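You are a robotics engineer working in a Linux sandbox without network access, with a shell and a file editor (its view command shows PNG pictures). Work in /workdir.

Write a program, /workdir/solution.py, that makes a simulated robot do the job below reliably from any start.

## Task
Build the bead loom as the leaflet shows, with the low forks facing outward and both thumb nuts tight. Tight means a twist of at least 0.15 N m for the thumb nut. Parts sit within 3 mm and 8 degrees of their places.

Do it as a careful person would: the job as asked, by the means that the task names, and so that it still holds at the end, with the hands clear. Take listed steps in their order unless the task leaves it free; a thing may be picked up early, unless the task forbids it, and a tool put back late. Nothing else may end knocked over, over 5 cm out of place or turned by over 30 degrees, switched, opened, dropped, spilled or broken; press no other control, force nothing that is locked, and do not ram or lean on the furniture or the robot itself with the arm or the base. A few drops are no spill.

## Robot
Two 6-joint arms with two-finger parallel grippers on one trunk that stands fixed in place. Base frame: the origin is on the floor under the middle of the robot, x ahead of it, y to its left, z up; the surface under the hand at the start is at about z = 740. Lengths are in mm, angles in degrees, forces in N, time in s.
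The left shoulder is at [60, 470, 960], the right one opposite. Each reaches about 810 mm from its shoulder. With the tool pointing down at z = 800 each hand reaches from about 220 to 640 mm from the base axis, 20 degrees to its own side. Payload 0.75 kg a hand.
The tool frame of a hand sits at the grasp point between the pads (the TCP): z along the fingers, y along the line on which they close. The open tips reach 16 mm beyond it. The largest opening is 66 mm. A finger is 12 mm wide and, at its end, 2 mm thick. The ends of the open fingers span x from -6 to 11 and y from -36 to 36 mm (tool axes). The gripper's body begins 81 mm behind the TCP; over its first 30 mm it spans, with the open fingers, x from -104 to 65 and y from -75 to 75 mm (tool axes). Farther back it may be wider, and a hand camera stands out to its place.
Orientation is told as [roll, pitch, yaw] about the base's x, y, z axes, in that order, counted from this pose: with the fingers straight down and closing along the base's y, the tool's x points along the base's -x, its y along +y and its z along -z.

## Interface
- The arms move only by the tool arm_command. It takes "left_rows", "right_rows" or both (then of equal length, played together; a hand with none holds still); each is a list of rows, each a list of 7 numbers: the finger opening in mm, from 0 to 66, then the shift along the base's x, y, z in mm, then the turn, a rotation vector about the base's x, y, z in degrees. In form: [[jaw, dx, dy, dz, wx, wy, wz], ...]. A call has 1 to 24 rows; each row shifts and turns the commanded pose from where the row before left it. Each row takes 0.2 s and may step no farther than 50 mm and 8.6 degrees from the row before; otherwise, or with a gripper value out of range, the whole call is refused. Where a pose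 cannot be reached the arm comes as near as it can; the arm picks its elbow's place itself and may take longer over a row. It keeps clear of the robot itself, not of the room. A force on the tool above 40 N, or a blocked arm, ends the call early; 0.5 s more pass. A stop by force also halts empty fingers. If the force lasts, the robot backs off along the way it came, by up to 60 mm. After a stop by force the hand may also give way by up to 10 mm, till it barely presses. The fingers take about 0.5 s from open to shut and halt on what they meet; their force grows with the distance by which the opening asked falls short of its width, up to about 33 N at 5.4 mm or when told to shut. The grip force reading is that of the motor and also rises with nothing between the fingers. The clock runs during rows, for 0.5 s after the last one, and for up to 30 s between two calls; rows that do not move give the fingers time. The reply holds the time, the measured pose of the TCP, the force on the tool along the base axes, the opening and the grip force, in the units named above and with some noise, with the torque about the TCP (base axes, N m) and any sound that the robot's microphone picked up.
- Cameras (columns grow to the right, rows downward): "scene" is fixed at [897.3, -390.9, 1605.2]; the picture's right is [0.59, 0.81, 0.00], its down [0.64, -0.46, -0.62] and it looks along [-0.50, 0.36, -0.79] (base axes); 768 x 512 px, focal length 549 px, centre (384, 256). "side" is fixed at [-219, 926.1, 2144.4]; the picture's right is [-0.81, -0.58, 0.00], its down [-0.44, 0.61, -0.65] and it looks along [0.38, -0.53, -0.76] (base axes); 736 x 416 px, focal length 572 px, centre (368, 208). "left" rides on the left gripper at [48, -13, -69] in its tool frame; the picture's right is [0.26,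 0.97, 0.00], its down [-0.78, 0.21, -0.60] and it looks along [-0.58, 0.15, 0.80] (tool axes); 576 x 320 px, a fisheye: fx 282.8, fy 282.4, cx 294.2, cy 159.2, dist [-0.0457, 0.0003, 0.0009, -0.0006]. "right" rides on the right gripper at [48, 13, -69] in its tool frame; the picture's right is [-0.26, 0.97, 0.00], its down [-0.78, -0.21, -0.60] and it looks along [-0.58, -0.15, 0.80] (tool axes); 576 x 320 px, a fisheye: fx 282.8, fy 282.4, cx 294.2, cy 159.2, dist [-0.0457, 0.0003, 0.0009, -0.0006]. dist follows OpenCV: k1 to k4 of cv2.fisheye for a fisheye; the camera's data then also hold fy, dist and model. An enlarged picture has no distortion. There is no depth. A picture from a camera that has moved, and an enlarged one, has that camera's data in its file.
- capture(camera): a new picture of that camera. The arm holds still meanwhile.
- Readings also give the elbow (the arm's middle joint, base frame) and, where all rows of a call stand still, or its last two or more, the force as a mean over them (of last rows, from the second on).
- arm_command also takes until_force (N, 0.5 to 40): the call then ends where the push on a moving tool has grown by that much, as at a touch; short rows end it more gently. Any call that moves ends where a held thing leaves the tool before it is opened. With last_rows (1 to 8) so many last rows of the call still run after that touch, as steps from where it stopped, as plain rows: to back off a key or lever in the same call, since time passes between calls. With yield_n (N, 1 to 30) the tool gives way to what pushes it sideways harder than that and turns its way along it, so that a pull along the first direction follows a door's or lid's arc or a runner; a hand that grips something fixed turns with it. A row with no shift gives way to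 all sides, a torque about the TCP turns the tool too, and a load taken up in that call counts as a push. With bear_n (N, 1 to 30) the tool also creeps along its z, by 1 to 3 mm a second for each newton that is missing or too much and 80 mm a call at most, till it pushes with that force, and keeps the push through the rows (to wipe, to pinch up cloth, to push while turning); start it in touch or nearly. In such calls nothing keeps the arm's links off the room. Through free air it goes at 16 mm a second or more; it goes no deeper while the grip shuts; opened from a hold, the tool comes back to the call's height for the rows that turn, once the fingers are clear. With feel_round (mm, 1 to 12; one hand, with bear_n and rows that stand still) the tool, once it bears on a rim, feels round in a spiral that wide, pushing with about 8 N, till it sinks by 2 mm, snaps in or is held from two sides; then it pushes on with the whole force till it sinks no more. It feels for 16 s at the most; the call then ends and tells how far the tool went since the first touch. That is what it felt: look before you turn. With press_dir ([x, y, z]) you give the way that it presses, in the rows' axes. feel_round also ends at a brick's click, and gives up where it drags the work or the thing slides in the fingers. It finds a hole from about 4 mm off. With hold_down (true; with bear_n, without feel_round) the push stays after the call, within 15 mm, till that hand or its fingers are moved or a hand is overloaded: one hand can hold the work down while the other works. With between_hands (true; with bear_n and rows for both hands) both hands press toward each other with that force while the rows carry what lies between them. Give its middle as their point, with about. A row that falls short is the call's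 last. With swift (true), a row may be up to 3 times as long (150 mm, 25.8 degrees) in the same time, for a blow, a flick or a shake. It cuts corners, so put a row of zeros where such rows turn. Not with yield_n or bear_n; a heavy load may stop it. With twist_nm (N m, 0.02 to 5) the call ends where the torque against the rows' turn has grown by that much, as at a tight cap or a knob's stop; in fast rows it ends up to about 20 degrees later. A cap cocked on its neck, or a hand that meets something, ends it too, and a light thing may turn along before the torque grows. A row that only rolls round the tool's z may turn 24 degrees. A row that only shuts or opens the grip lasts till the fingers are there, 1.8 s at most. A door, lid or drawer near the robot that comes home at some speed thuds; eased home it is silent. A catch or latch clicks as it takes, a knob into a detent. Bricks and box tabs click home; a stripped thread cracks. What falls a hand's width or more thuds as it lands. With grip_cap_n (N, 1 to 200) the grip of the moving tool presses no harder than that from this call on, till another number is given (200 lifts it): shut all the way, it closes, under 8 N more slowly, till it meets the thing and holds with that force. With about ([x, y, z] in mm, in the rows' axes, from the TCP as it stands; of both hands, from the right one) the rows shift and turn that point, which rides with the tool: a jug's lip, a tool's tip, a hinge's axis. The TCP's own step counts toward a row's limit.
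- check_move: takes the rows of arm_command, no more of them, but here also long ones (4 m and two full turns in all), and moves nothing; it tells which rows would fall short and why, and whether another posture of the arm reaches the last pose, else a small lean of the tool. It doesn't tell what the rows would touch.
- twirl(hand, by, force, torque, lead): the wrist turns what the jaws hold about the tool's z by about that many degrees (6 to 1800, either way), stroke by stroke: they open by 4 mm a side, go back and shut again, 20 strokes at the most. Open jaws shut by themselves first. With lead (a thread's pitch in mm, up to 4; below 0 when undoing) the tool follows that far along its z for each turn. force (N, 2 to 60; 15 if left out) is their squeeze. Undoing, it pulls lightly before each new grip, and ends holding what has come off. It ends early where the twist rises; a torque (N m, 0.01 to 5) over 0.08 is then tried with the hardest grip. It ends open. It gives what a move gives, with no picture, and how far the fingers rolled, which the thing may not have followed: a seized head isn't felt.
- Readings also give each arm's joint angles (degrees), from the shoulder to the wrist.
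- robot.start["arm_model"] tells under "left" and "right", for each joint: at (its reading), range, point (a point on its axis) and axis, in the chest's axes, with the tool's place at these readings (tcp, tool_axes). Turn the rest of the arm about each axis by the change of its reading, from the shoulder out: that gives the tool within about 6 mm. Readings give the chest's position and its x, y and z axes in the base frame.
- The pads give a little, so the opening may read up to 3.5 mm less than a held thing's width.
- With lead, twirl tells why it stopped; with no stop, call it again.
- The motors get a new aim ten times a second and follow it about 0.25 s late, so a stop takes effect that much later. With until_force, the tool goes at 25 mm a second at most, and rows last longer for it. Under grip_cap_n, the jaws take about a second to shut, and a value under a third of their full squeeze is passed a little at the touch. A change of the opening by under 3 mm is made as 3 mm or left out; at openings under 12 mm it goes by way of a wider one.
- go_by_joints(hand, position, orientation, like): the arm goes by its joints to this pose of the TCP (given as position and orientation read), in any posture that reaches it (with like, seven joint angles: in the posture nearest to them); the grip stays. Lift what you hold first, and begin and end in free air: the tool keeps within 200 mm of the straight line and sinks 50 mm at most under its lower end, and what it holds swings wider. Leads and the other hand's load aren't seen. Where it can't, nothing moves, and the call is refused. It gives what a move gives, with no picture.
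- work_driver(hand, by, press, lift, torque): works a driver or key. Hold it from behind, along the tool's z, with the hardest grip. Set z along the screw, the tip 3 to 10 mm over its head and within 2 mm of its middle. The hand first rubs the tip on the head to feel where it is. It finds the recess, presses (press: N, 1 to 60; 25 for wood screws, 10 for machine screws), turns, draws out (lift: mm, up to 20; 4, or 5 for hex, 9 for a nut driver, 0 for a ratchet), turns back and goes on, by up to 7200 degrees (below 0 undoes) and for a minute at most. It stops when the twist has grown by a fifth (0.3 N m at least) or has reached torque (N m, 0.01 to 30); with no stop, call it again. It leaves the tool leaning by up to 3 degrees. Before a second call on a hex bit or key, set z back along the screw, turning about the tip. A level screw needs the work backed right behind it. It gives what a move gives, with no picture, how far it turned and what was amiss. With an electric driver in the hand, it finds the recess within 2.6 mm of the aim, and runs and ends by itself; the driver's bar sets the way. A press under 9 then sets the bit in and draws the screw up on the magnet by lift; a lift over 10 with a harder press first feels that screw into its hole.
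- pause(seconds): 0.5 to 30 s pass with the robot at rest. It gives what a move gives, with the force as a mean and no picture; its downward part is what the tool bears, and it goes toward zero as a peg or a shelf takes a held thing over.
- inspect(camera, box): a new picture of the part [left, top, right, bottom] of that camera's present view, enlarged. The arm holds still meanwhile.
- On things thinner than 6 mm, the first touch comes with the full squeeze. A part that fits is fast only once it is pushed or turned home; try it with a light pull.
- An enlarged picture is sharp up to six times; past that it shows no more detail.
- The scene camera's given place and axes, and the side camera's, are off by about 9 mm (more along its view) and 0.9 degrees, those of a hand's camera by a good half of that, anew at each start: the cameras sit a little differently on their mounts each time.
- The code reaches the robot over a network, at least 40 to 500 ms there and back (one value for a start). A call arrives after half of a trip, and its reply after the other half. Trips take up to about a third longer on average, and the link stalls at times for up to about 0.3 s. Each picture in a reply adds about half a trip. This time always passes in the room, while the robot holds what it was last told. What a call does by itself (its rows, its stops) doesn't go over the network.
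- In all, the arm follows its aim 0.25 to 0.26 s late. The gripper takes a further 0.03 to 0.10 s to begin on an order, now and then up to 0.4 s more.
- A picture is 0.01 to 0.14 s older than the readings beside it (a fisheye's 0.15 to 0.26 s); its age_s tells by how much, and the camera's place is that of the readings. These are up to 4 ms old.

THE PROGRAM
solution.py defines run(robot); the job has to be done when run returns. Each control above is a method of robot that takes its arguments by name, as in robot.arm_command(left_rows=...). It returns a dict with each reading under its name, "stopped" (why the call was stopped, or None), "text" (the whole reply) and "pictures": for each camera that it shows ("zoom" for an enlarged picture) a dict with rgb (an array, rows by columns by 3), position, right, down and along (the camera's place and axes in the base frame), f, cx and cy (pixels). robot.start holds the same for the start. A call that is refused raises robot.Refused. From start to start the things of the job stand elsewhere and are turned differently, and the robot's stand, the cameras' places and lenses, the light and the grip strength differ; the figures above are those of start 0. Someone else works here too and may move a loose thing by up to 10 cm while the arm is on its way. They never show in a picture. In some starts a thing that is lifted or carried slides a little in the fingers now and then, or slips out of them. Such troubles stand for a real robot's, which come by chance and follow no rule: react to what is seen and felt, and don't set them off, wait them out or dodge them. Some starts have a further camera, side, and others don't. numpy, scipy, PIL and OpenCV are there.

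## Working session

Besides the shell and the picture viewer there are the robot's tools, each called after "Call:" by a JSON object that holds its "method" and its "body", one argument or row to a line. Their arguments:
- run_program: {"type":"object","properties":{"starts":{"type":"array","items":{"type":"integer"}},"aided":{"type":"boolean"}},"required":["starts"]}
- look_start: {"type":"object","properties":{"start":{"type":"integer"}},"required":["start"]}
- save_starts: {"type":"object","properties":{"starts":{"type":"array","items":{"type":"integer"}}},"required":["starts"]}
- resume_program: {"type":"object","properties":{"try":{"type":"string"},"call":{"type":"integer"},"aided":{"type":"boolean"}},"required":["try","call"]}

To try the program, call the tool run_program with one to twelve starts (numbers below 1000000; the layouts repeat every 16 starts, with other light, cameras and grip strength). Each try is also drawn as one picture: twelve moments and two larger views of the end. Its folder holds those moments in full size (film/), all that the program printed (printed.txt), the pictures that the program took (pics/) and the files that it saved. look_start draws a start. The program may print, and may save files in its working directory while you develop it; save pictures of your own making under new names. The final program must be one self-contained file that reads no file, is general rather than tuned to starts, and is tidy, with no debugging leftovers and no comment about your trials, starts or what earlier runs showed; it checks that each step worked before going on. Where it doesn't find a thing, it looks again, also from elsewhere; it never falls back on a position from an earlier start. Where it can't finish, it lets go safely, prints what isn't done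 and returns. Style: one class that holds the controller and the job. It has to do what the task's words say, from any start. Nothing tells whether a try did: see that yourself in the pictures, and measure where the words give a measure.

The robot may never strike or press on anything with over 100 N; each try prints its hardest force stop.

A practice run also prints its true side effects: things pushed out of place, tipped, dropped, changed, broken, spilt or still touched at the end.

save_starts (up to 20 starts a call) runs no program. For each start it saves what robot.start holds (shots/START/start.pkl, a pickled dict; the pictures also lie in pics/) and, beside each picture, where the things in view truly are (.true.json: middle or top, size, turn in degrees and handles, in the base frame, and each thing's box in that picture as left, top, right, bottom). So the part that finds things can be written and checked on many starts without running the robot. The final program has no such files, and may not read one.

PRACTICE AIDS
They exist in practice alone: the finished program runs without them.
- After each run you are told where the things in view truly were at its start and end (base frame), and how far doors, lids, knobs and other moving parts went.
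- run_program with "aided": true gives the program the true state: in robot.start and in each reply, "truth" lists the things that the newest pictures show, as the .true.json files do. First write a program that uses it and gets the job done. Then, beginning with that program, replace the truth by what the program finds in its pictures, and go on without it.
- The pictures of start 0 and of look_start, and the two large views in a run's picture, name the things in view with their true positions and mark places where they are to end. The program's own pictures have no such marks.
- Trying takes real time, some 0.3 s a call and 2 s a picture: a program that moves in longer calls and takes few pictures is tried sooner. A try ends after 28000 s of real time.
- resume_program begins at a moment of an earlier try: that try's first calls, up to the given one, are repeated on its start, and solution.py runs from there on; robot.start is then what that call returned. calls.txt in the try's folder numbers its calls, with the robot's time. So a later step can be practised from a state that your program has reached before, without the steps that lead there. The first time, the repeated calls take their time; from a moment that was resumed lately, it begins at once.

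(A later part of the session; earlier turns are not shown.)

View /tmp/f.png

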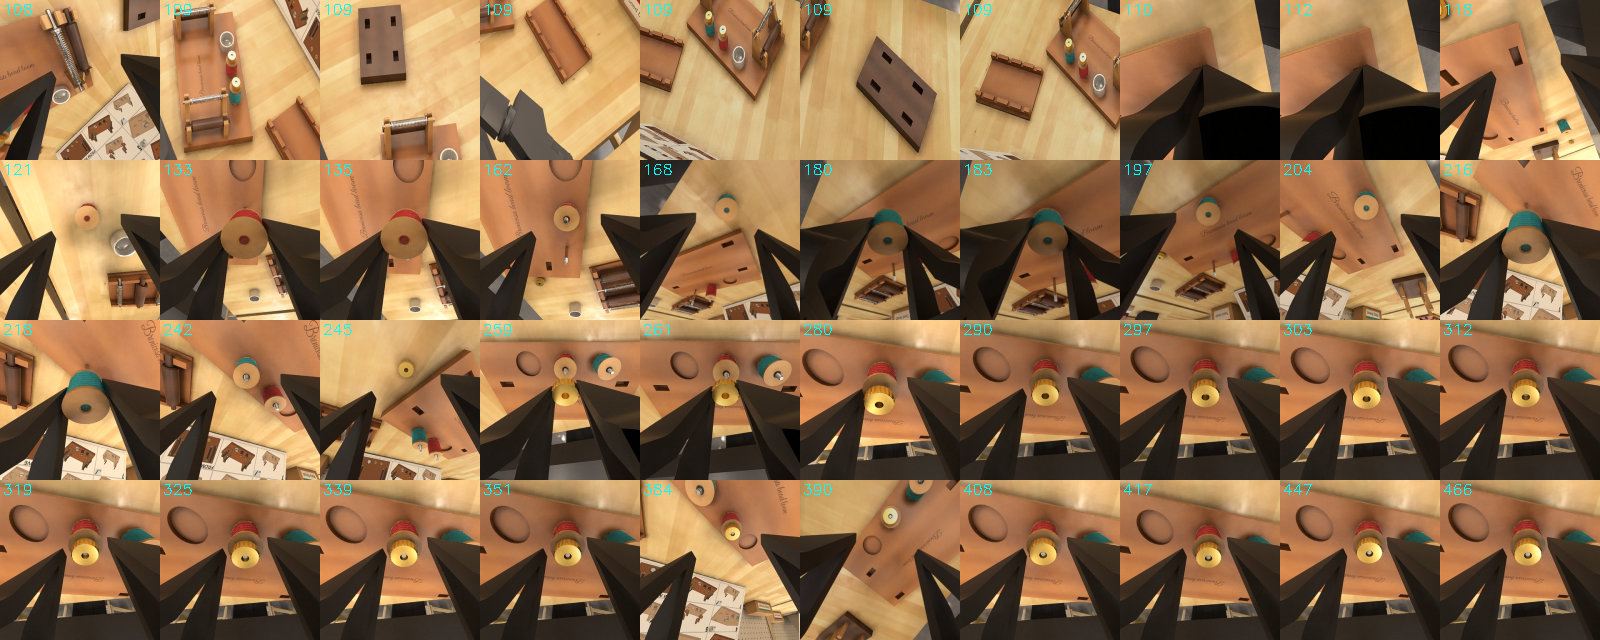

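Call:
{"method": "run_program", "body": {
  "starts": [72,73,74,75,76,77,78,79]
}}

```text
start 72: the program ran to its end; ended at 1578 s after 1165 calls; force stops 0; side effects: none; picture: runs/058_start72/film.png
truly, at the start (base frame, mm): loom base middle [559.0, 45.0, 773.0], turned 96.0 degrees; loom upright middle [575.0, 408.0, 790.0], turned -94.0 degrees; loom upright middle [504.0, 413.0, 790.0], turned -94.0 degrees; loom upright middle [568.0, 312.0, 790.0], turned -94.0 degrees; loom upright middle [496.0, 318.0, 790.0], turned -94.0 degrees; warp roller middle [555.0, -183.0, 761.0], turned -86.0 degrees; spring bar middle [559.0, -233.0, 759.0], turned -86.0 degrees; warp roller middle [562.0, -283.0, 761.0], turned -86.0 degrees; spring bar middle [566.0, -333.0, 759.0], turned -86.0 degrees; teal thread spool middle [679.0, 341.0, 758.0], turned 28.0 degrees; red thread spool middle [456.0, -377.0, 758.0], turned 4.0 degrees; bead cup middle [383.0, -206.0, 754.0], turned 135.0 degrees; thumb nut middle [401.0, 121.0, 746.0], turned 99.0 degrees; thumb nut middle [383.0, -45.0, 746.0], turned 46.0 degrees; bar cradle middle [561.0, -259.0, 751.0], turned -86.0 degrees; parts block middle [536.0, 367.0, 749.0], turned -94.0 degrees
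truly, at the end (base frame, mm): loom base middle [400.0, 97.0, 773.0], turned 90.0 degrees; loom upright middle [419.0, -29.0, 792.0], turned -90.0 degrees; loom upright middle [421.0, 223.0, 792.0], turned 90.0 degrees; loom upright middle [321.0, 223.0, 792.0], turned 90.0 degrees; loom upright middle [319.0, -29.0, 792.0], turned -90.0 degrees; warp roller middle [372.0, 235.0, 791.0], turned 90.0 degrees; spring bar middle [370.0, 206.0, 827.0], turned 90.0 degrees; warp roller middle [370.0, -42.0, 791.0], turned -90.0 degrees; spring bar middle [370.0, -12.0, 827.0], turned -90.0 degrees; teal thread spool middle [462.0, 28.0, 778.0], turned -1.0 degrees; red thread spool middle [462.0, 95.0, 778.0], turned 93.0 degrees; bead cup middle [459.0, 162.0, 767.0], turned -165.0 degrees; thumb nut middle [461.0, 29.0, 802.0], turned -145.0 degrees; thumb nut middle [462.0, 95.0, 802.0], turned 94.0 degrees; teal bracelet box middle [385.0, -880.0, 753.0], turned -88.0 degrees; white earring box middle [472.0, -768.0, 753.0], turned -94.0 degrees
The loom is built.

start 73: the program ran to its end; ended at 1401 s after 914 calls; force stops 0; side effects: none; picture: runs/058_start73/film.png
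truly, at the start (base frame, mm): loom base middle [401.0, -8.0, 773.0], turned -92.0 degrees; loom upright middle [493.0, 377.0, 790.0], turned -91.0 degrees; loom upright middle [421.0, 378.0, 790.0], turned -91.0 degrees; loom upright middle [491.0, 281.0, 790.0], turned -91.0 degrees; loom upright middle [419.0, 282.0, 790.0], turned -91.0 degrees; warp roller middle [489.0, -250.0, 761.0], turned -108.0 degrees; spring bar middle [473.0, -298.0, 759.0], turned -108.0 degrees; warp roller middle [458.0, -345.0, 761.0], turned -108.0 degrees; spring bar middle [442.0, -393.0, 759.0], turned -108.0 degrees; teal thread spool middle [301.0, 212.0, 758.0], turned 159.0 degrees; red thread spool middle [556.0, -170.0, 758.0], turned -88.0 degrees; bead cup middle [274.0, -282.0, 754.0], turned -170.0 degrees; thumb nut middle [293.0, 323.0, 746.0], turned 46.0 degrees; thumb nut middle [266.0, -465.0, 746.0], turned -118.0 degrees; parts block middle [456.0, 333.0, 749.0], turned -91.0 degrees
truly, at the end (base frame, mm): loom base middle [347.0, -33.0, 773.0], turned -83.0 degrees; loom upright middle [412.0, 102.0, 792.0], turned 97.0 degrees; loom upright middle [312.0, 90.0, 792.0], turned 97.0 degrees; loom upright middle [343.0, -160.0, 792.0], turned -83.0 degrees; loom upright middle [442.0, -148.0, 792.0], turned -83.0 degrees; warp roller middle [394.0, -167.0, 791.0], turned -83.0 degrees; spring bar middle [366.0, 79.0, 827.0], turned -83.0 degrees; warp roller middle [361.0, 109.0, 791.0], turned 97.0 degrees; spring bar middle [392.0, -137.0, 827.0], turned -83.0 degrees; teal thread spool middle [278.0, 28.0, 778.0], turned 135.0 degrees; red thread spool middle [286.0, -38.0, 778.0], turned -64.0 degrees; bead cup middle [296.0, -105.0, 767.0],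 turned 60.0 degrees; thumb nut middle [278.0, 27.0, 802.0], turned 113.0 degrees; thumb nut middle [286.0, -38.0, 802.0], turned 44.0 degrees; white earring box middle [322.0, -818.0, 753.0], turned -94.0 degrees; red ring box middle [325.0, -900.0, 758.0], turned -85.0 degrees
Setback: the bead cup is not seen where it should be.
The loom is built.

start 74: the program ran to its end; ended at 1517 s after 1022 calls; force stops 0; side effects: none; picture: runs/058_start74/film.png
truly, at the start (base frame, mm): loom base middle [472.0, 45.0, 773.0], turned 79.0 degrees; loom upright middle [602.0, 377.0, 790.0], turned -107.0 degrees; loom upright middle [533.0, 399.0, 790.0], turned -107.0 degrees; loom upright middle [574.0, 286.0, 790.0], turned -107.0 degrees; loom upright middle [505.0, 307.0, 790.0], turned -107.0 degrees; warp roller middle [513.0, -189.0, 761.0], turned -109.0 degrees; spring bar middle [496.0, -236.0, 759.0], turned -109.0 degrees; warp roller middle [480.0, -283.0, 761.0], turned -109.0 degrees; spring bar middle [464.0, -331.0, 759.0], turned -109.0 degrees; teal thread spool middle [428.0, 432.0, 758.0], turned 148.0 degrees; red thread spool middle [652.0, -131.0, 758.0], turned -63.0 degrees; bead cup middle [315.0, -306.0, 754.0], turned -94.0 degrees; thumb nut middle [397.0, 342.0, 746.0], turned 60.0 degrees; thumb nut middle [303.0, -15.0, 746.0], turned 117.0 degrees; parts block middle [555.0, 346.0, 749.0], turned -107.0 degrees; bar cradle middle [488.0, -260.0, 751.0], turned -109.0 degrees
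truly, at the end (base frame, mm): loom base middle [361.0, 144.0, 773.0], turned 95.0 degrees; loom upright middle [292.0, 11.0, 792.0], turned -85.0 degrees; loom upright middle [370.0, 271.0, 792.0], turned 95.0 degrees; loom upright middle [270.0, 262.0, 792.0], turned 95.0 degrees; loom upright middle [391.0, 20.0, 792.0], turned -85.0 degrees; warp roller middle [320.0, 280.0, 791.0], turned -85.0 degrees; spring bar middle [324.0, 250.0, 827.0], turned 95.0 degrees; warp roller middle [343.0, 2.0, 791.0], turned -85.0 degrees; spring bar middle [341.0, 32.0, 827.0], turned -85.0 degrees; teal thread spool middle [428.0, 80.0, 778.0], turned 96.0 degrees; red thread spool middle [422.0, 147.0, 778.0], turned -23.0 degrees; bead cup middle [415.0, 214.0, 767.0], turned -29.0 degrees; thumb nut middle [422.0, 147.0, 802.0], turned 175.0 degrees; thumb nut middle [428.0, 81.0, 802.0], turned -91.0 degrees; white earring box middle [422.0, -768.0, 753.0], turned -94.0 degrees; teal bracelet box middle [335.0, -880.0, 753.0], turned -88.0 degrees
The loom is built.

start 75: the program ran to its end; ended at 1440 s after 891 calls; force stops 0; side effects: none; picture: runs/058_start75/film.png
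truly, at the start (base frame, mm): loom base middle [462.0, -21.0, 773.0], turned -17.0 degrees; loom upright middle [592.0, 314.0, 790.0], turned -106.0 degrees; loom upright middle [523.0, 334.0, 790.0], turned -106.0 degrees; loom upright middle [565.0, 222.0, 790.0], turned -106.0 degrees; loom upright middle [496.0, 242.0, 790.0], turned -106.0 degrees; warp roller middle [588.0, -230.0, 761.0], turned -112.0 degrees; spring bar middle [569.0, -277.0, 759.0], turned -112.0 degrees; warp roller middle [550.0, -323.0, 761.0], turned -112.0 degrees; spring bar middle [531.0, -369.0, 759.0], turned -112.0 degrees; teal thread spool middle [369.0, 188.0, 758.0], turned -11.0 degrees; red thread spool middle [382.0, -419.0, 758.0], turned 14.0 degrees; bead cup middle [310.0, -329.0, 754.0], turned 4.0 degrees; thumb nut middle [325.0, 336.0, 746.0], turned -79.0 degrees; thumb nut middle [408.0, -318.0, 746.0], turned -79.0 degrees; parts block middle [545.0, 282.0, 749.0], turned -106.0 degrees; bar cradle middle [559.0, -300.0, 751.0], turned -112.0 degrees
truly, at the end (base frame, mm): loom base middle [407.0, -34.0, 773.0], turned -6.0 degrees; loom upright middle [280.0, -39.0, 792.0], turned 173.0 degrees; loom upright middle [542.0, 32.0, 792.0], turned -6.0 degrees; loom upright middle [291.0, 60.0, 792.0], turned 173.0 degrees; loom upright middle [530.0, -67.0, 792.0], turned -6.0 degrees; warp roller middle [272.0, 12.0, 791.0], turned -7.0 degrees; spring bar middle [303.0, 9.0, 827.0], turned -6.0 degrees; warp roller middle [549.0, -19.0, 791.0], turned 174.0 degrees; spring bar middle [520.0, -14.0, 827.0], turned -7.0 degrees; teal thread spool middle [333.0, -87.0, 778.0], turned 135.0 degrees; red thread spool middle [398.0, -94.0, 778.0], turned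 72.0 degrees; bead cup middle [466.0, -101.0, 767.0], turned 9.0 degrees; thumb nut middle [398.0, -95.0, 802.0], turned -25.0 degrees; thumb nut middle [333.0, -87.0, 802.0], turned 61.0 degrees; white earring box middle [422.0, -818.0, 753.0], turned -94.0 degrees; teal bracelet box middle [335.0, -930.0, 753.0], turned -88.0 degrees
The loom is built.

start 76: the program ran to its end; ended at 1390 s after 949 calls; force stops 0; side effects: none; picture: runs/058_start76/film.png
truly, at the start (base frame, mm): loom base middle [459.0, -39.0, 773.0], turned 174.0 degrees; loom upright middle [603.0, 361.0, 790.0], turned -114.0 degrees; loom upright middle [537.0, 390.0, 790.0], turned -114.0 degrees; loom upright middle [564.0, 273.0, 790.0], turned -114.0 degrees; loom upright middle [498.0, 303.0, 790.0], turned -114.0 degrees; warp roller middle [566.0, -220.0, 761.0], turned -102.0 degrees; spring bar middle [555.0, -269.0, 759.0], turned -102.0 degrees; warp roller middle [545.0, -317.0, 761.0], turned -102.0 degrees; spring bar middle [534.0, -367.0, 759.0], turned -102.0 degrees; teal thread spool middle [356.0, 212.0, 758.0], turned 141.0 degrees; red thread spool middle [385.0, -224.0, 758.0], turned 121.0 degrees; bead cup middle [326.0, -347.0, 754.0], turned 159.0 degrees; thumb nut middle [619.0, 192.0, 746.0], turned -68.0 degrees; thumb nut middle [365.0, -277.0, 746.0], turned -73.0 degrees; parts block middle [552.0, 336.0, 749.0], turned -114.0 degrees; bar cradle middle [550.0, -294.0, 751.0], turned -102.0 degrees
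truly, at the end (base frame, mm): loom base middle [405.0, 46.0, 773.0], turned -179.0 degrees; loom upright middle [281.0, -37.0, 792.0], turned -179.0 degrees; loom upright middle [531.0, 69.0, 792.0], turned 1.0 degrees; loom upright middle [279.0, 63.0, 792.0], turned -179.0 degrees; loom upright middle [533.0, -30.0, 792.0], turned 1.0 degrees; warp roller middle [267.0, 13.0, 791.0], turned 1.0 degrees; spring bar middle [297.0, 15.0, 827.0], turned 1.0 degrees; warp roller middle [545.0, 20.0, 791.0], turned 1.0 degrees; spring bar middle [515.0, 19.0, 827.0], turned -179.0 degrees; teal thread spool middle [470.0, 110.0, 778.0], turned 151.0 degrees; red thread spool middle [406.0, 109.0, 778.0], turned -43.0 degrees; bead cup middle [338.0, 105.0, 767.0], turned 24.0 degrees; thumb nut middle [405.0, 108.0, 802.0], turned 58.0 degrees; thumb nut middle [471.0, 110.0, 802.0], turned 70.0 degrees; white earring box middle [422.0, -818.0, 753.0], turned -94.0 degrees; teal bracelet box middle [335.0, -930.0, 753.0], turned -88.0 degrees
The loom is built.

start 77: the program ran to its end; ended at 1472 s after 1050 calls; force stops 0; side effects: none; picture: runs/058_start77/film.png
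truly, at the start (base frame, mm): loom base middle [476.0, 48.0, 773.0], turned -92.0 degrees; loom upright middle [607.0, 398.0, 790.0], turned -81.0 degrees; loom upright middle [536.0, 386.0, 790.0], turned -81.0 degrees; loom upright middle [622.0, 303.0, 790.0], turned -81.0 degrees; loom upright middle [551.0, 291.0, 790.0], turned -81.0 degrees; warp roller middle [513.0, -227.0, 761.0], turned -124.0 degrees; spring bar middle [485.0, -268.0, 759.0], turned -124.0 degrees; warp roller middle [457.0, -309.0, 761.0], turned -124.0 degrees; spring bar middle [429.0, -351.0, 759.0], turned -124.0 degrees; teal thread spool middle [336.0, -46.0, 758.0], turned -65.0 degrees; red thread spool middle [637.0, -65.0, 758.0], turned 32.0 degrees; bead cup middle [697.0, -306.0, 754.0], turned -109.0 degrees; thumb nut middle [310.0, 85.0, 746.0], turned 155.0 degrees; thumb nut middle [648.0, -178.0, 746.0], turned 0.0 degrees; bar cradle middle [470.0, -289.0, 751.0], turned -124.0 degrees; parts block middle [578.0, 348.0, 749.0], turned -81.0 degrees
truly, at the end (base frame, mm): loom base middle [421.0, 76.0, 773.0], turned -111.0 degrees; loom upright middle [447.0, 201.0, 792.0], turned 69.0 degrees; loom upright middle [451.0, -70.0, 792.0], turned -111.0 degrees; loom upright middle [357.0, -34.0, 792.0], turned -111.0 degrees; loom upright middle [541.0, 165.0, 792.0], turned 69.0 degrees; warp roller middle [500.0, 195.0, 791.0], turned 69.0 degrees; spring bar middle [491.0, 166.0, 827.0], turned -112.0 degrees; warp roller middle [400.0, -64.0, 791.0], turned -111.0 degrees; spring bar middle [410.0, -36.0, 827.0], turned -111.0 degrees; teal thread spool middle [387.0, 161.0, 778.0], turned -143.0 degrees; red thread spool middle [364.0, 100.0, 778.0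], turned 98.0 degrees; bead cup middle [342.0, 36.0, 767.0], turned -53.0 degrees; thumb nut middle [364.0, 100.0, 802.0], turned -105.0 degrees; thumb nut middle [388.0, 162.0, 802.0], turned -179.0 degrees; white earring box middle [422.0, -768.0, 753.0], turned -94.0 degrees; teal bracelet box middle [335.0, -880.0, 753.0], turned -88.0 degrees
The loom is built.

start 78: the program ran to its end; ended at 1730 s after 1022 calls; force stops 0; side effects: none; picture: runs/058_start78/film.png
truly, at the start (base frame, mm): loom base middle [541.0, -8.0, 773.0], turned -92.0 degrees; loom upright middle [651.0, 354.0, 790.0], turned -106.0 degrees; loom upright middle [582.0, 374.0, 790.0], turned -106.0 degrees; loom upright middle [625.0, 262.0, 790.0], turned -106.0 degrees; loom upright middle [556.0, 282.0, 790.0], turned -106.0 degrees; warp roller middle [580.0, -260.0, 761.0], turned -114.0 degrees; spring bar middle [559.0, -306.0, 759.0], turned -114.0 degrees; warp roller middle [538.0, -351.0, 761.0], turned -114.0 degrees; spring bar middle [518.0, -397.0, 759.0], turned -114.0 degrees; teal thread spool middle [373.0, 257.0, 758.0], turned 74.0 degrees; red thread spool middle [407.0, -281.0, 758.0], turned -54.0 degrees; bead cup middle [692.0, -172.0, 754.0], turned 74.0 degrees; thumb nut middle [467.0, 387.0, 746.0], turned 16.0 degrees; thumb nut middle [391.0, -82.0, 746.0], turned -91.0 degrees; parts block middle [605.0, 322.0, 749.0], turned -106.0 degrees; bar cradle middle [548.0, -329.0, 751.0], turned -114.0 degrees
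truly, at the end (base frame, mm): loom base middle [398.0, -42.0, 773.0], turned -93.0 degrees; loom upright middle [383.0, 85.0, 792.0], turned 87.0 degrees; loom upright middle [483.0, 80.0, 792.0], turned 87.0 degrees; loom upright middle [372.0, -167.0, 792.0], turned -93.0 degrees; loom upright middle [472.0, -171.0, 792.0], turned -92.0 degrees; warp roller middle [423.0, -183.0, 791.0], turned -93.0 degrees; spring bar middle [423.0, -152.0, 827.0], turned -93.0 degrees; warp roller middle [435.0, 96.0, 791.0], turned 87.0 degrees; spring bar middle [433.0, 66.0, 827.0], turned -93.0 degrees; teal thread spool middle [338.0, 28.0, 778.0], turned 35.0 degrees; red thread spool middle [336.0, -37.0, 778.0], turned -26.0 degrees; bead cup middle [335.0, -105.0, 767.0], turned -140.0 degrees; thumb nut middle [339.0, 28.0, 802.0], turned 70.0 degrees; thumb nut middle [336.0, -37.0, 802.0], turned 40.0 degrees; white earring box middle [472.0, -818.0, 753.0], turned -94.0 degrees; teal bracelet box middle [385.0, -930.0, 753.0], turned -88.0 degrees
Setback: the teal spool is not seen where it should be.
Setback: the thumb nut has left the fingers.
The loom is built.

start 79: the program ran to its end; ended at 1701 s after 921 calls; force stops 0; side effects: none; picture: runs/058_start79/film.png
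truly, at the start (base frame, mm): loom base middle [438.0, 86.0, 773.0], turned -13.0 degrees; loom upright middle [583.0, 374.0, 790.0], turned -106.0 degrees; loom upright middle [514.0, 393.0, 790.0], turned -106.0 degrees; loom upright middle [557.0, 281.0, 790.0], turned -106.0 degrees; loom upright middle [488.0, 301.0, 790.0], turned -106.0 degrees; warp roller middle [480.0, -174.0, 761.0], turned -90.0 degrees; spring bar middle [480.0, -224.0, 759.0], turned -90.0 degrees; warp roller middle [480.0, -274.0, 761.0], turned -90.0 degrees; spring bar middle [480.0, -324.0, 759.0], turned -90.0 degrees; teal thread spool middle [273.0, 360.0, 758.0], turned -152.0 degrees; red thread spool middle [326.0, -333.0, 758.0], turned 48.0 degrees; bead cup middle [599.0, -98.0, 754.0], turned 104.0 degrees; thumb nut middle [417.0, 501.0, 746.0], turned -33.0 degrees; thumb nut middle [328.0, -180.0, 746.0], turned 35.0 degrees; white earring box middle [372.0, -768.0, 753.0], turned -94.0 degrees; parts block middle [536.0, 341.0, 749.0], turned -106.0 degrees
truly, at the end (base frame, mm): loom base middle [379.0, 94.0, 773.0], turned -5.0 degrees; loom upright middle [504.0, 64.0, 792.0], turned -5.0 degrees; loom upright middle [253.0, 84.0, 792.0], turned 175.0 degrees; loom upright middle [260.0, 184.0, 792.0], turned 176.0 degrees; loom upright middle [511.0, 164.0, 792.0], turned -4.0 degrees; warp roller middle [520.0, 111.0, 791.0], turned -4.0 degrees; spring bar middle [273.0, 134.0, 827.0], turned -5.0 degrees; warp roller middle [244.0, 135.0, 791.0], turned 176.0 degrees; spring bar middle [491.0, 116.0, 827.0], turned 176.0 degrees; teal thread spool middle [307.0, 37.0, 778.0], turned 124.0 degrees; red thread spool middle [373.0, 33.0, 778.0], turned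 -94.0 degrees; bead cup middle [440.0, 29.0, 767.0], turned 163.0 degrees; thumb nut middle [373.0, 32.0, 802.0], turned 14.0 degrees; thumb nut middle [307.0, 37.0, 802.0], turned 150.0 degrees; white earring box middle [372.0, -768.0, 753.0], turned -94.0 degrees; teal bracelet box middle [285.0, -880.0, 753.0], turned -88.0 degrees
The loom is built.
```

```bash
cd /workdir && cat > t_end.py <<'EOF'
import numpy as np
# base x y yaw | uprights x y yaw | rollers | bars | teal red cup | nuts  (heights in the replies: all at their seated values)
D='''64 324 56 93|338 184 93 238 178 93 351 -68 -87 251 -73 -87|289 194 301 -83|290 164 300 -54|389 -8 386 58 381 126|386 58 390 -8
65 366 -22 70|334 124 70 428 90 70 343 -147 -110 249 -113 -110|386 119 293 -142|376 91 302 -115|401 -107 424 -45 446 20|402 -107 424 -45
66 354 -100 91|372 26 91 277 -228 -89 272 24 91 377 -226 -89|328 -239 322 38|327 -210 324 9|418 -167 417 -101 413 -33|416 -101 418 -167
67 348 -30 89|370 96 89 366 -156 -91 266 -154 -90 270 98 89|315 -168 322 110|317 -138 321 80|409 -98 410 -34 409 36|409 -99 410 -33
68 420 56 -100|422 184 80 477 -81 -100 378 -65 -100 520 167 80|427 -85 473 189|431 -56 467 159|371 133 360 69 350 2|359 69 370 134
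69 382 -89 -68|410 58 112 503 -176 -68 317 21 112 411 -213 -68|463 -205 360 53|452 -178 371 25|300 -48 324 -110 352 -172|324 -110 300 -48
70 393 -14 3|263 59 -177 520 -26 3 269 -41 -177 514 74 3|253 9 530 25|283 11 499 23|329 -80 394 -75 463 -70|394 -76 329 -79
71 404 -40 -94|393 87 86 492 81 86 375 -165 -94 475 -171 -94|444 97 424 -181|443 67 428 -151|347 32 343 -34 340 -102|347 32 342 -34
72 400 97 90|419 -29 -90 421 223 90 321 223 90 319 -29 -90|372 235 370 -42|370 206 370 -12|462 28 462 95 459 162|461 29 462 95
73 347 -33 -83|412 102 97 312 90 97 343 -160 -83 442 -148 -83|394 -167 361 109|366 79 392 -137|278 28 286 -38 296 -105|278 27 286 -38
74 361 144 95|292 11 -85 370 271 95 270 262 95 391 20 -85|320 280 343 2|324 250 341 32|428 80 422 147 415 214|422 147 428 81
75 407 -34 -6|280 -39 173 542 32 -6 291 60 173 530 -67 -6|272 12 549 -19|303 9 520 -14|333 -87 398 -94 466 -101|398 -95 333 -87
76 405 46 -179|281 -37 -179 531 69 1 279 63 -179 533 -30 1|267 13 545 20|297 15 515 19|470 110 406 109 338 105|405 108 471 110
77 421 76 -111|447 201 69 451 -70 -111 357 -34 -111 541 165 69|500 195 400 -64|491 166 410 -36|387 161 364 100 342 36|364 100 388 162
78 398 -42 -93|383 85 87 483 80 87 372 -167 -93 472 -171 -92|423 -183 435 96|423 -152 433 66|338 28 336 -37 335 -105|339 28 336 -37
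79 379 94 -5|504 64 -5 253 84 175 260 184 176 511 164 -4|520 111 244 135|273 134 491 116|307 37 373 33 440 29|373 32 307 37'''
for l in D.split('\n'):
    g=[np.array(x.split(),float) for x in l.split('|')]; n,x,y,a=g[0]; u=g[1].reshape(4,3); c=lambda v:v.reshape(-1,2)@(1,1j)
    seats=[(c(u[:,:2]),[126+80j,126-20j,-126+80j,-126-20j]),(c(g[2]),[138.6+30j,-138.6+30j]),(c(g[3]),[108.7+30j,-108.7+30j]),(c(g[4])[:1],[-68-62j]),(c(g[4])[1:2],[-2-62j]),(c(g[4])[2:],[66-60j]),(c(g[5]),[-68-62j,-2-62j])]
    err=lambda a:np.concatenate([abs(((p-x-1j*y)*np.exp(-1j*np.radians(a)))[:,None]-np.array(s)).min(1) for p,s in seats])
    a=min(a+np.linspace(-.5,.5,21),key=lambda a:(err(a)**2).sum()); loc=(c(u[:,:2])-x-1j*y)*np.exp(-1j*np.radians(a))
    print(int(n),'worst mm %.1f'%err(a).max(),'upright off outward deg %.1f'%abs((u[:,2]-a-180*(loc.real<0)+180)%360-180).max(),end=' | ' if n%2==0 else '\n')
EOF
python3 t_end.py; python3 -c "
import cv2,glob,numpy as np
rows=[]
for run,a,b in (('057_start70',22,34),('058_start73',62,74),('058_start78',28,40)):
    fs=sorted(glob.glob(f'runs/{run}/pics/*_zoom.png'),key=lambda f:int(f.split('/')[-1].split('_')[0])); print(run,[int(f.split('/')[-1].split('_')[0]) for f in fs][20:85])
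"
```

```text
64 worst mm 2.1 upright off outward deg 0.2 | 65 worst mm 2.2 upright off outward deg 0.2
66 worst mm 2.4 upright off outward deg 0.2 | 67 worst mm 1.6 upright off outward deg 1.1
68 worst mm 1.4 upright off outward deg 0.3 | 69 worst mm 2.7 upright off outward deg 0.2
70 worst mm 1.3 upright off outward deg 0.3 | 71 worst mm 1.7 upright off outward deg 0.1
72 worst mm 1.5 upright off outward deg 0.3 | 73 worst mm 2.3 upright off outward deg 0.2
74 worst mm 1.9 upright off outward deg 0.2 | 75 worst mm 2.9 upright off outward deg 0.6
76 worst mm 1.7 upright off outward deg 0.4 | 77 worst mm 2.9 upright off outward deg 0.1
78 worst mm 1.6 upright off outward deg 0.5 | 79 worst mm 1.8 upright off outward deg 0.6
057_start70 [81, 105, 110, 116, 122, 129, 133, 136, 149, 151, 180, 185, 198, 200, 224, 227, 240, 242, 260, 268, 280, 287, 294, 301, 309, 316, 322, 353, 384, 390, 402, 404, 417, 423, 434, 437, 453, 462, 468, 476, 486, 494, 500, 508, 514, 543, 575, 579, 592, 594, 616, 622, 634, 636, 650, 656, 668, 670, 693, 698, 711, 713, 731, 734, 745]
058_start73 [84, 107, 111, 116, 122, 136, 138, 164, 170, 184, 186, 209, 214, 227, 229, 245, 255, 266, 274, 280, 288, 297, 303, 310, 339, 369, 375, 388, 390, 405, 414, 421, 429, 436, 445, 456, 462, 471, 499, 531, 537, 545, 548, 551, 563, 565, 587, 591, 604, 606, 619, 626, 639, 641, 662, 667, 679, 681, 695, 701, 713, 715, 733, 737, 749]
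058_start78 [83, 97, 99, 113, 116, 138, 144, 150, 156, 178, 184, 190, 195, 201, 213, 215, 239, 245, 252, 256, 259, 270, 273, 300, 303, 319, 323, 326, 340, 342, 357, 366, 374, 381, 391, 398, 407, 420, 434, 462, 495, 501, 512, 514, 533, 542, 550, 556, 564, 570, 581, 589, 595, 624, 656, 659, 672, 674, 694, 700, 713, 716, 735, 738, 749]
```

```bash
cd /workdir && python3 -c "
import cv2,glob,numpy as np
rows=[]
for run,ns in (('057_start70',(116,122,129,133,136,149,151,180,185,198)),('058_start73',(499,531,537,545,548,551,563,565,587,591)),('058_start78',(184,190,195,201,213,239,245,252,256,259)),('058_start78',(270,273,300,303,319,323,326,340,342,357))):
    ims=[]
    for n in ns:
        im=cv2.imread(glob.glob(f'runs/{run}/pics/{n:03d}_zoom.png')[0]); h,w=im.shape[:2]; im=cv2.resize(im[h//12:h*11//12,w//12:w*11//12],(180,180),interpolation=cv2.INTER_AREA); cv2.putText(im,run[-2:]+':'+str(n),(2,14),0,.5,(255,255,0),1); ims.append(im)
    rows.append(np.hstack(ims))
cv2.imwrite('/tmp/f.png',np.vstack(rows))"
```

```text
(no output)
```

View /tmp/f.png

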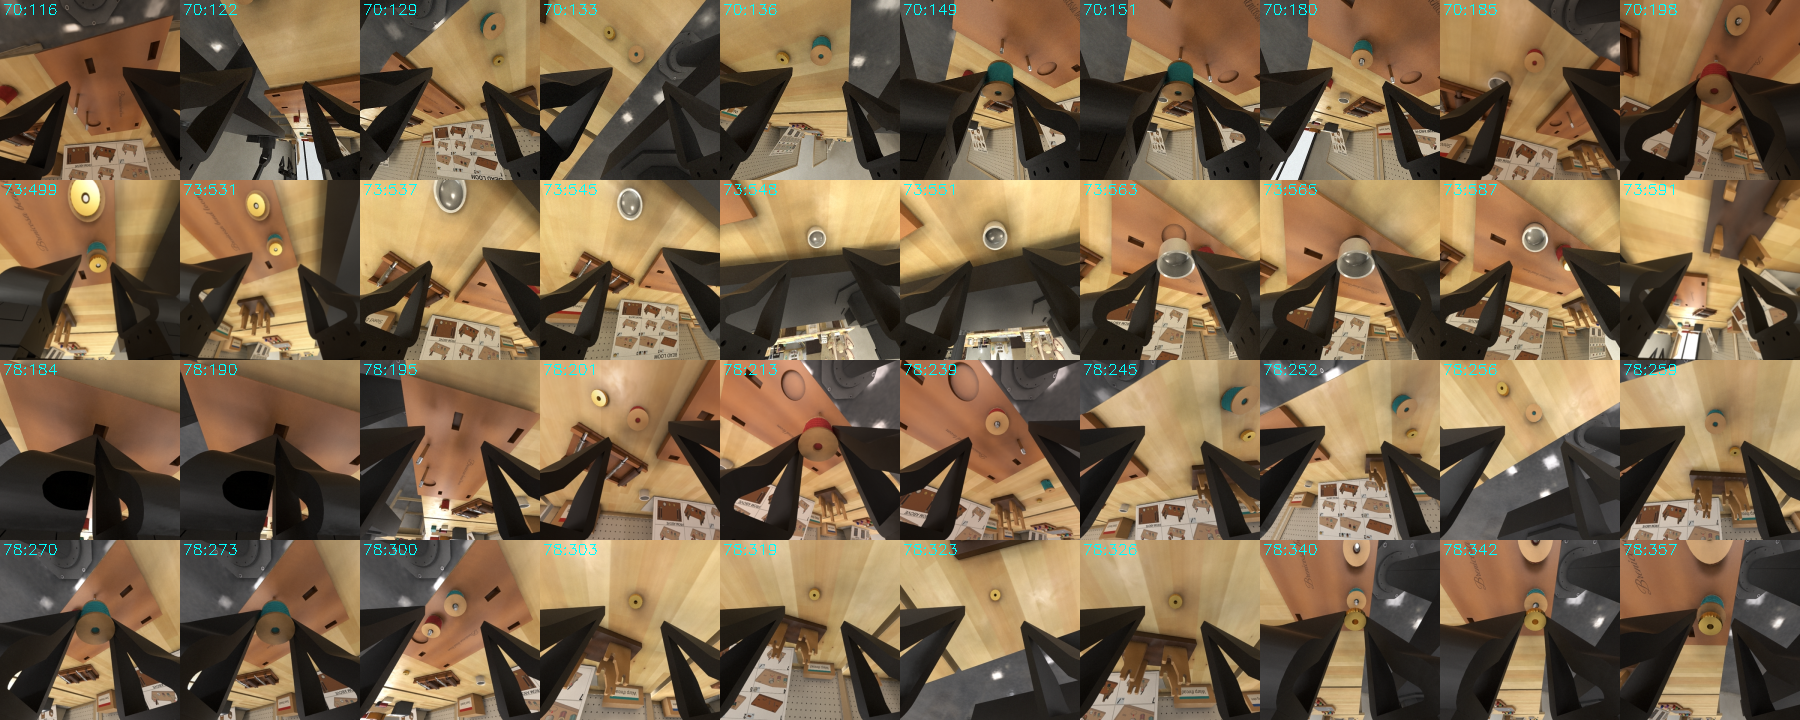

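```bash
cd /workdir && md5sum solution.py build.py && python3 -m py_compile solution.py && wc -l solution.py && grep -nE "open\(|truth|pickle|imwrite|np\.load|np\.save" solution.py | head; ls -d */ | head -40
```

```text
51a5f322e16b6e1b2ddbd7d86d3b4485  solution.py
51a5f322e16b6e1b2ddbd7d86d3b4485  build.py
2227 solution.py
__pycache__/
fits/
pics/
runs/
shots/
src/
src_v1/
src_v2/
start0/
v/
```

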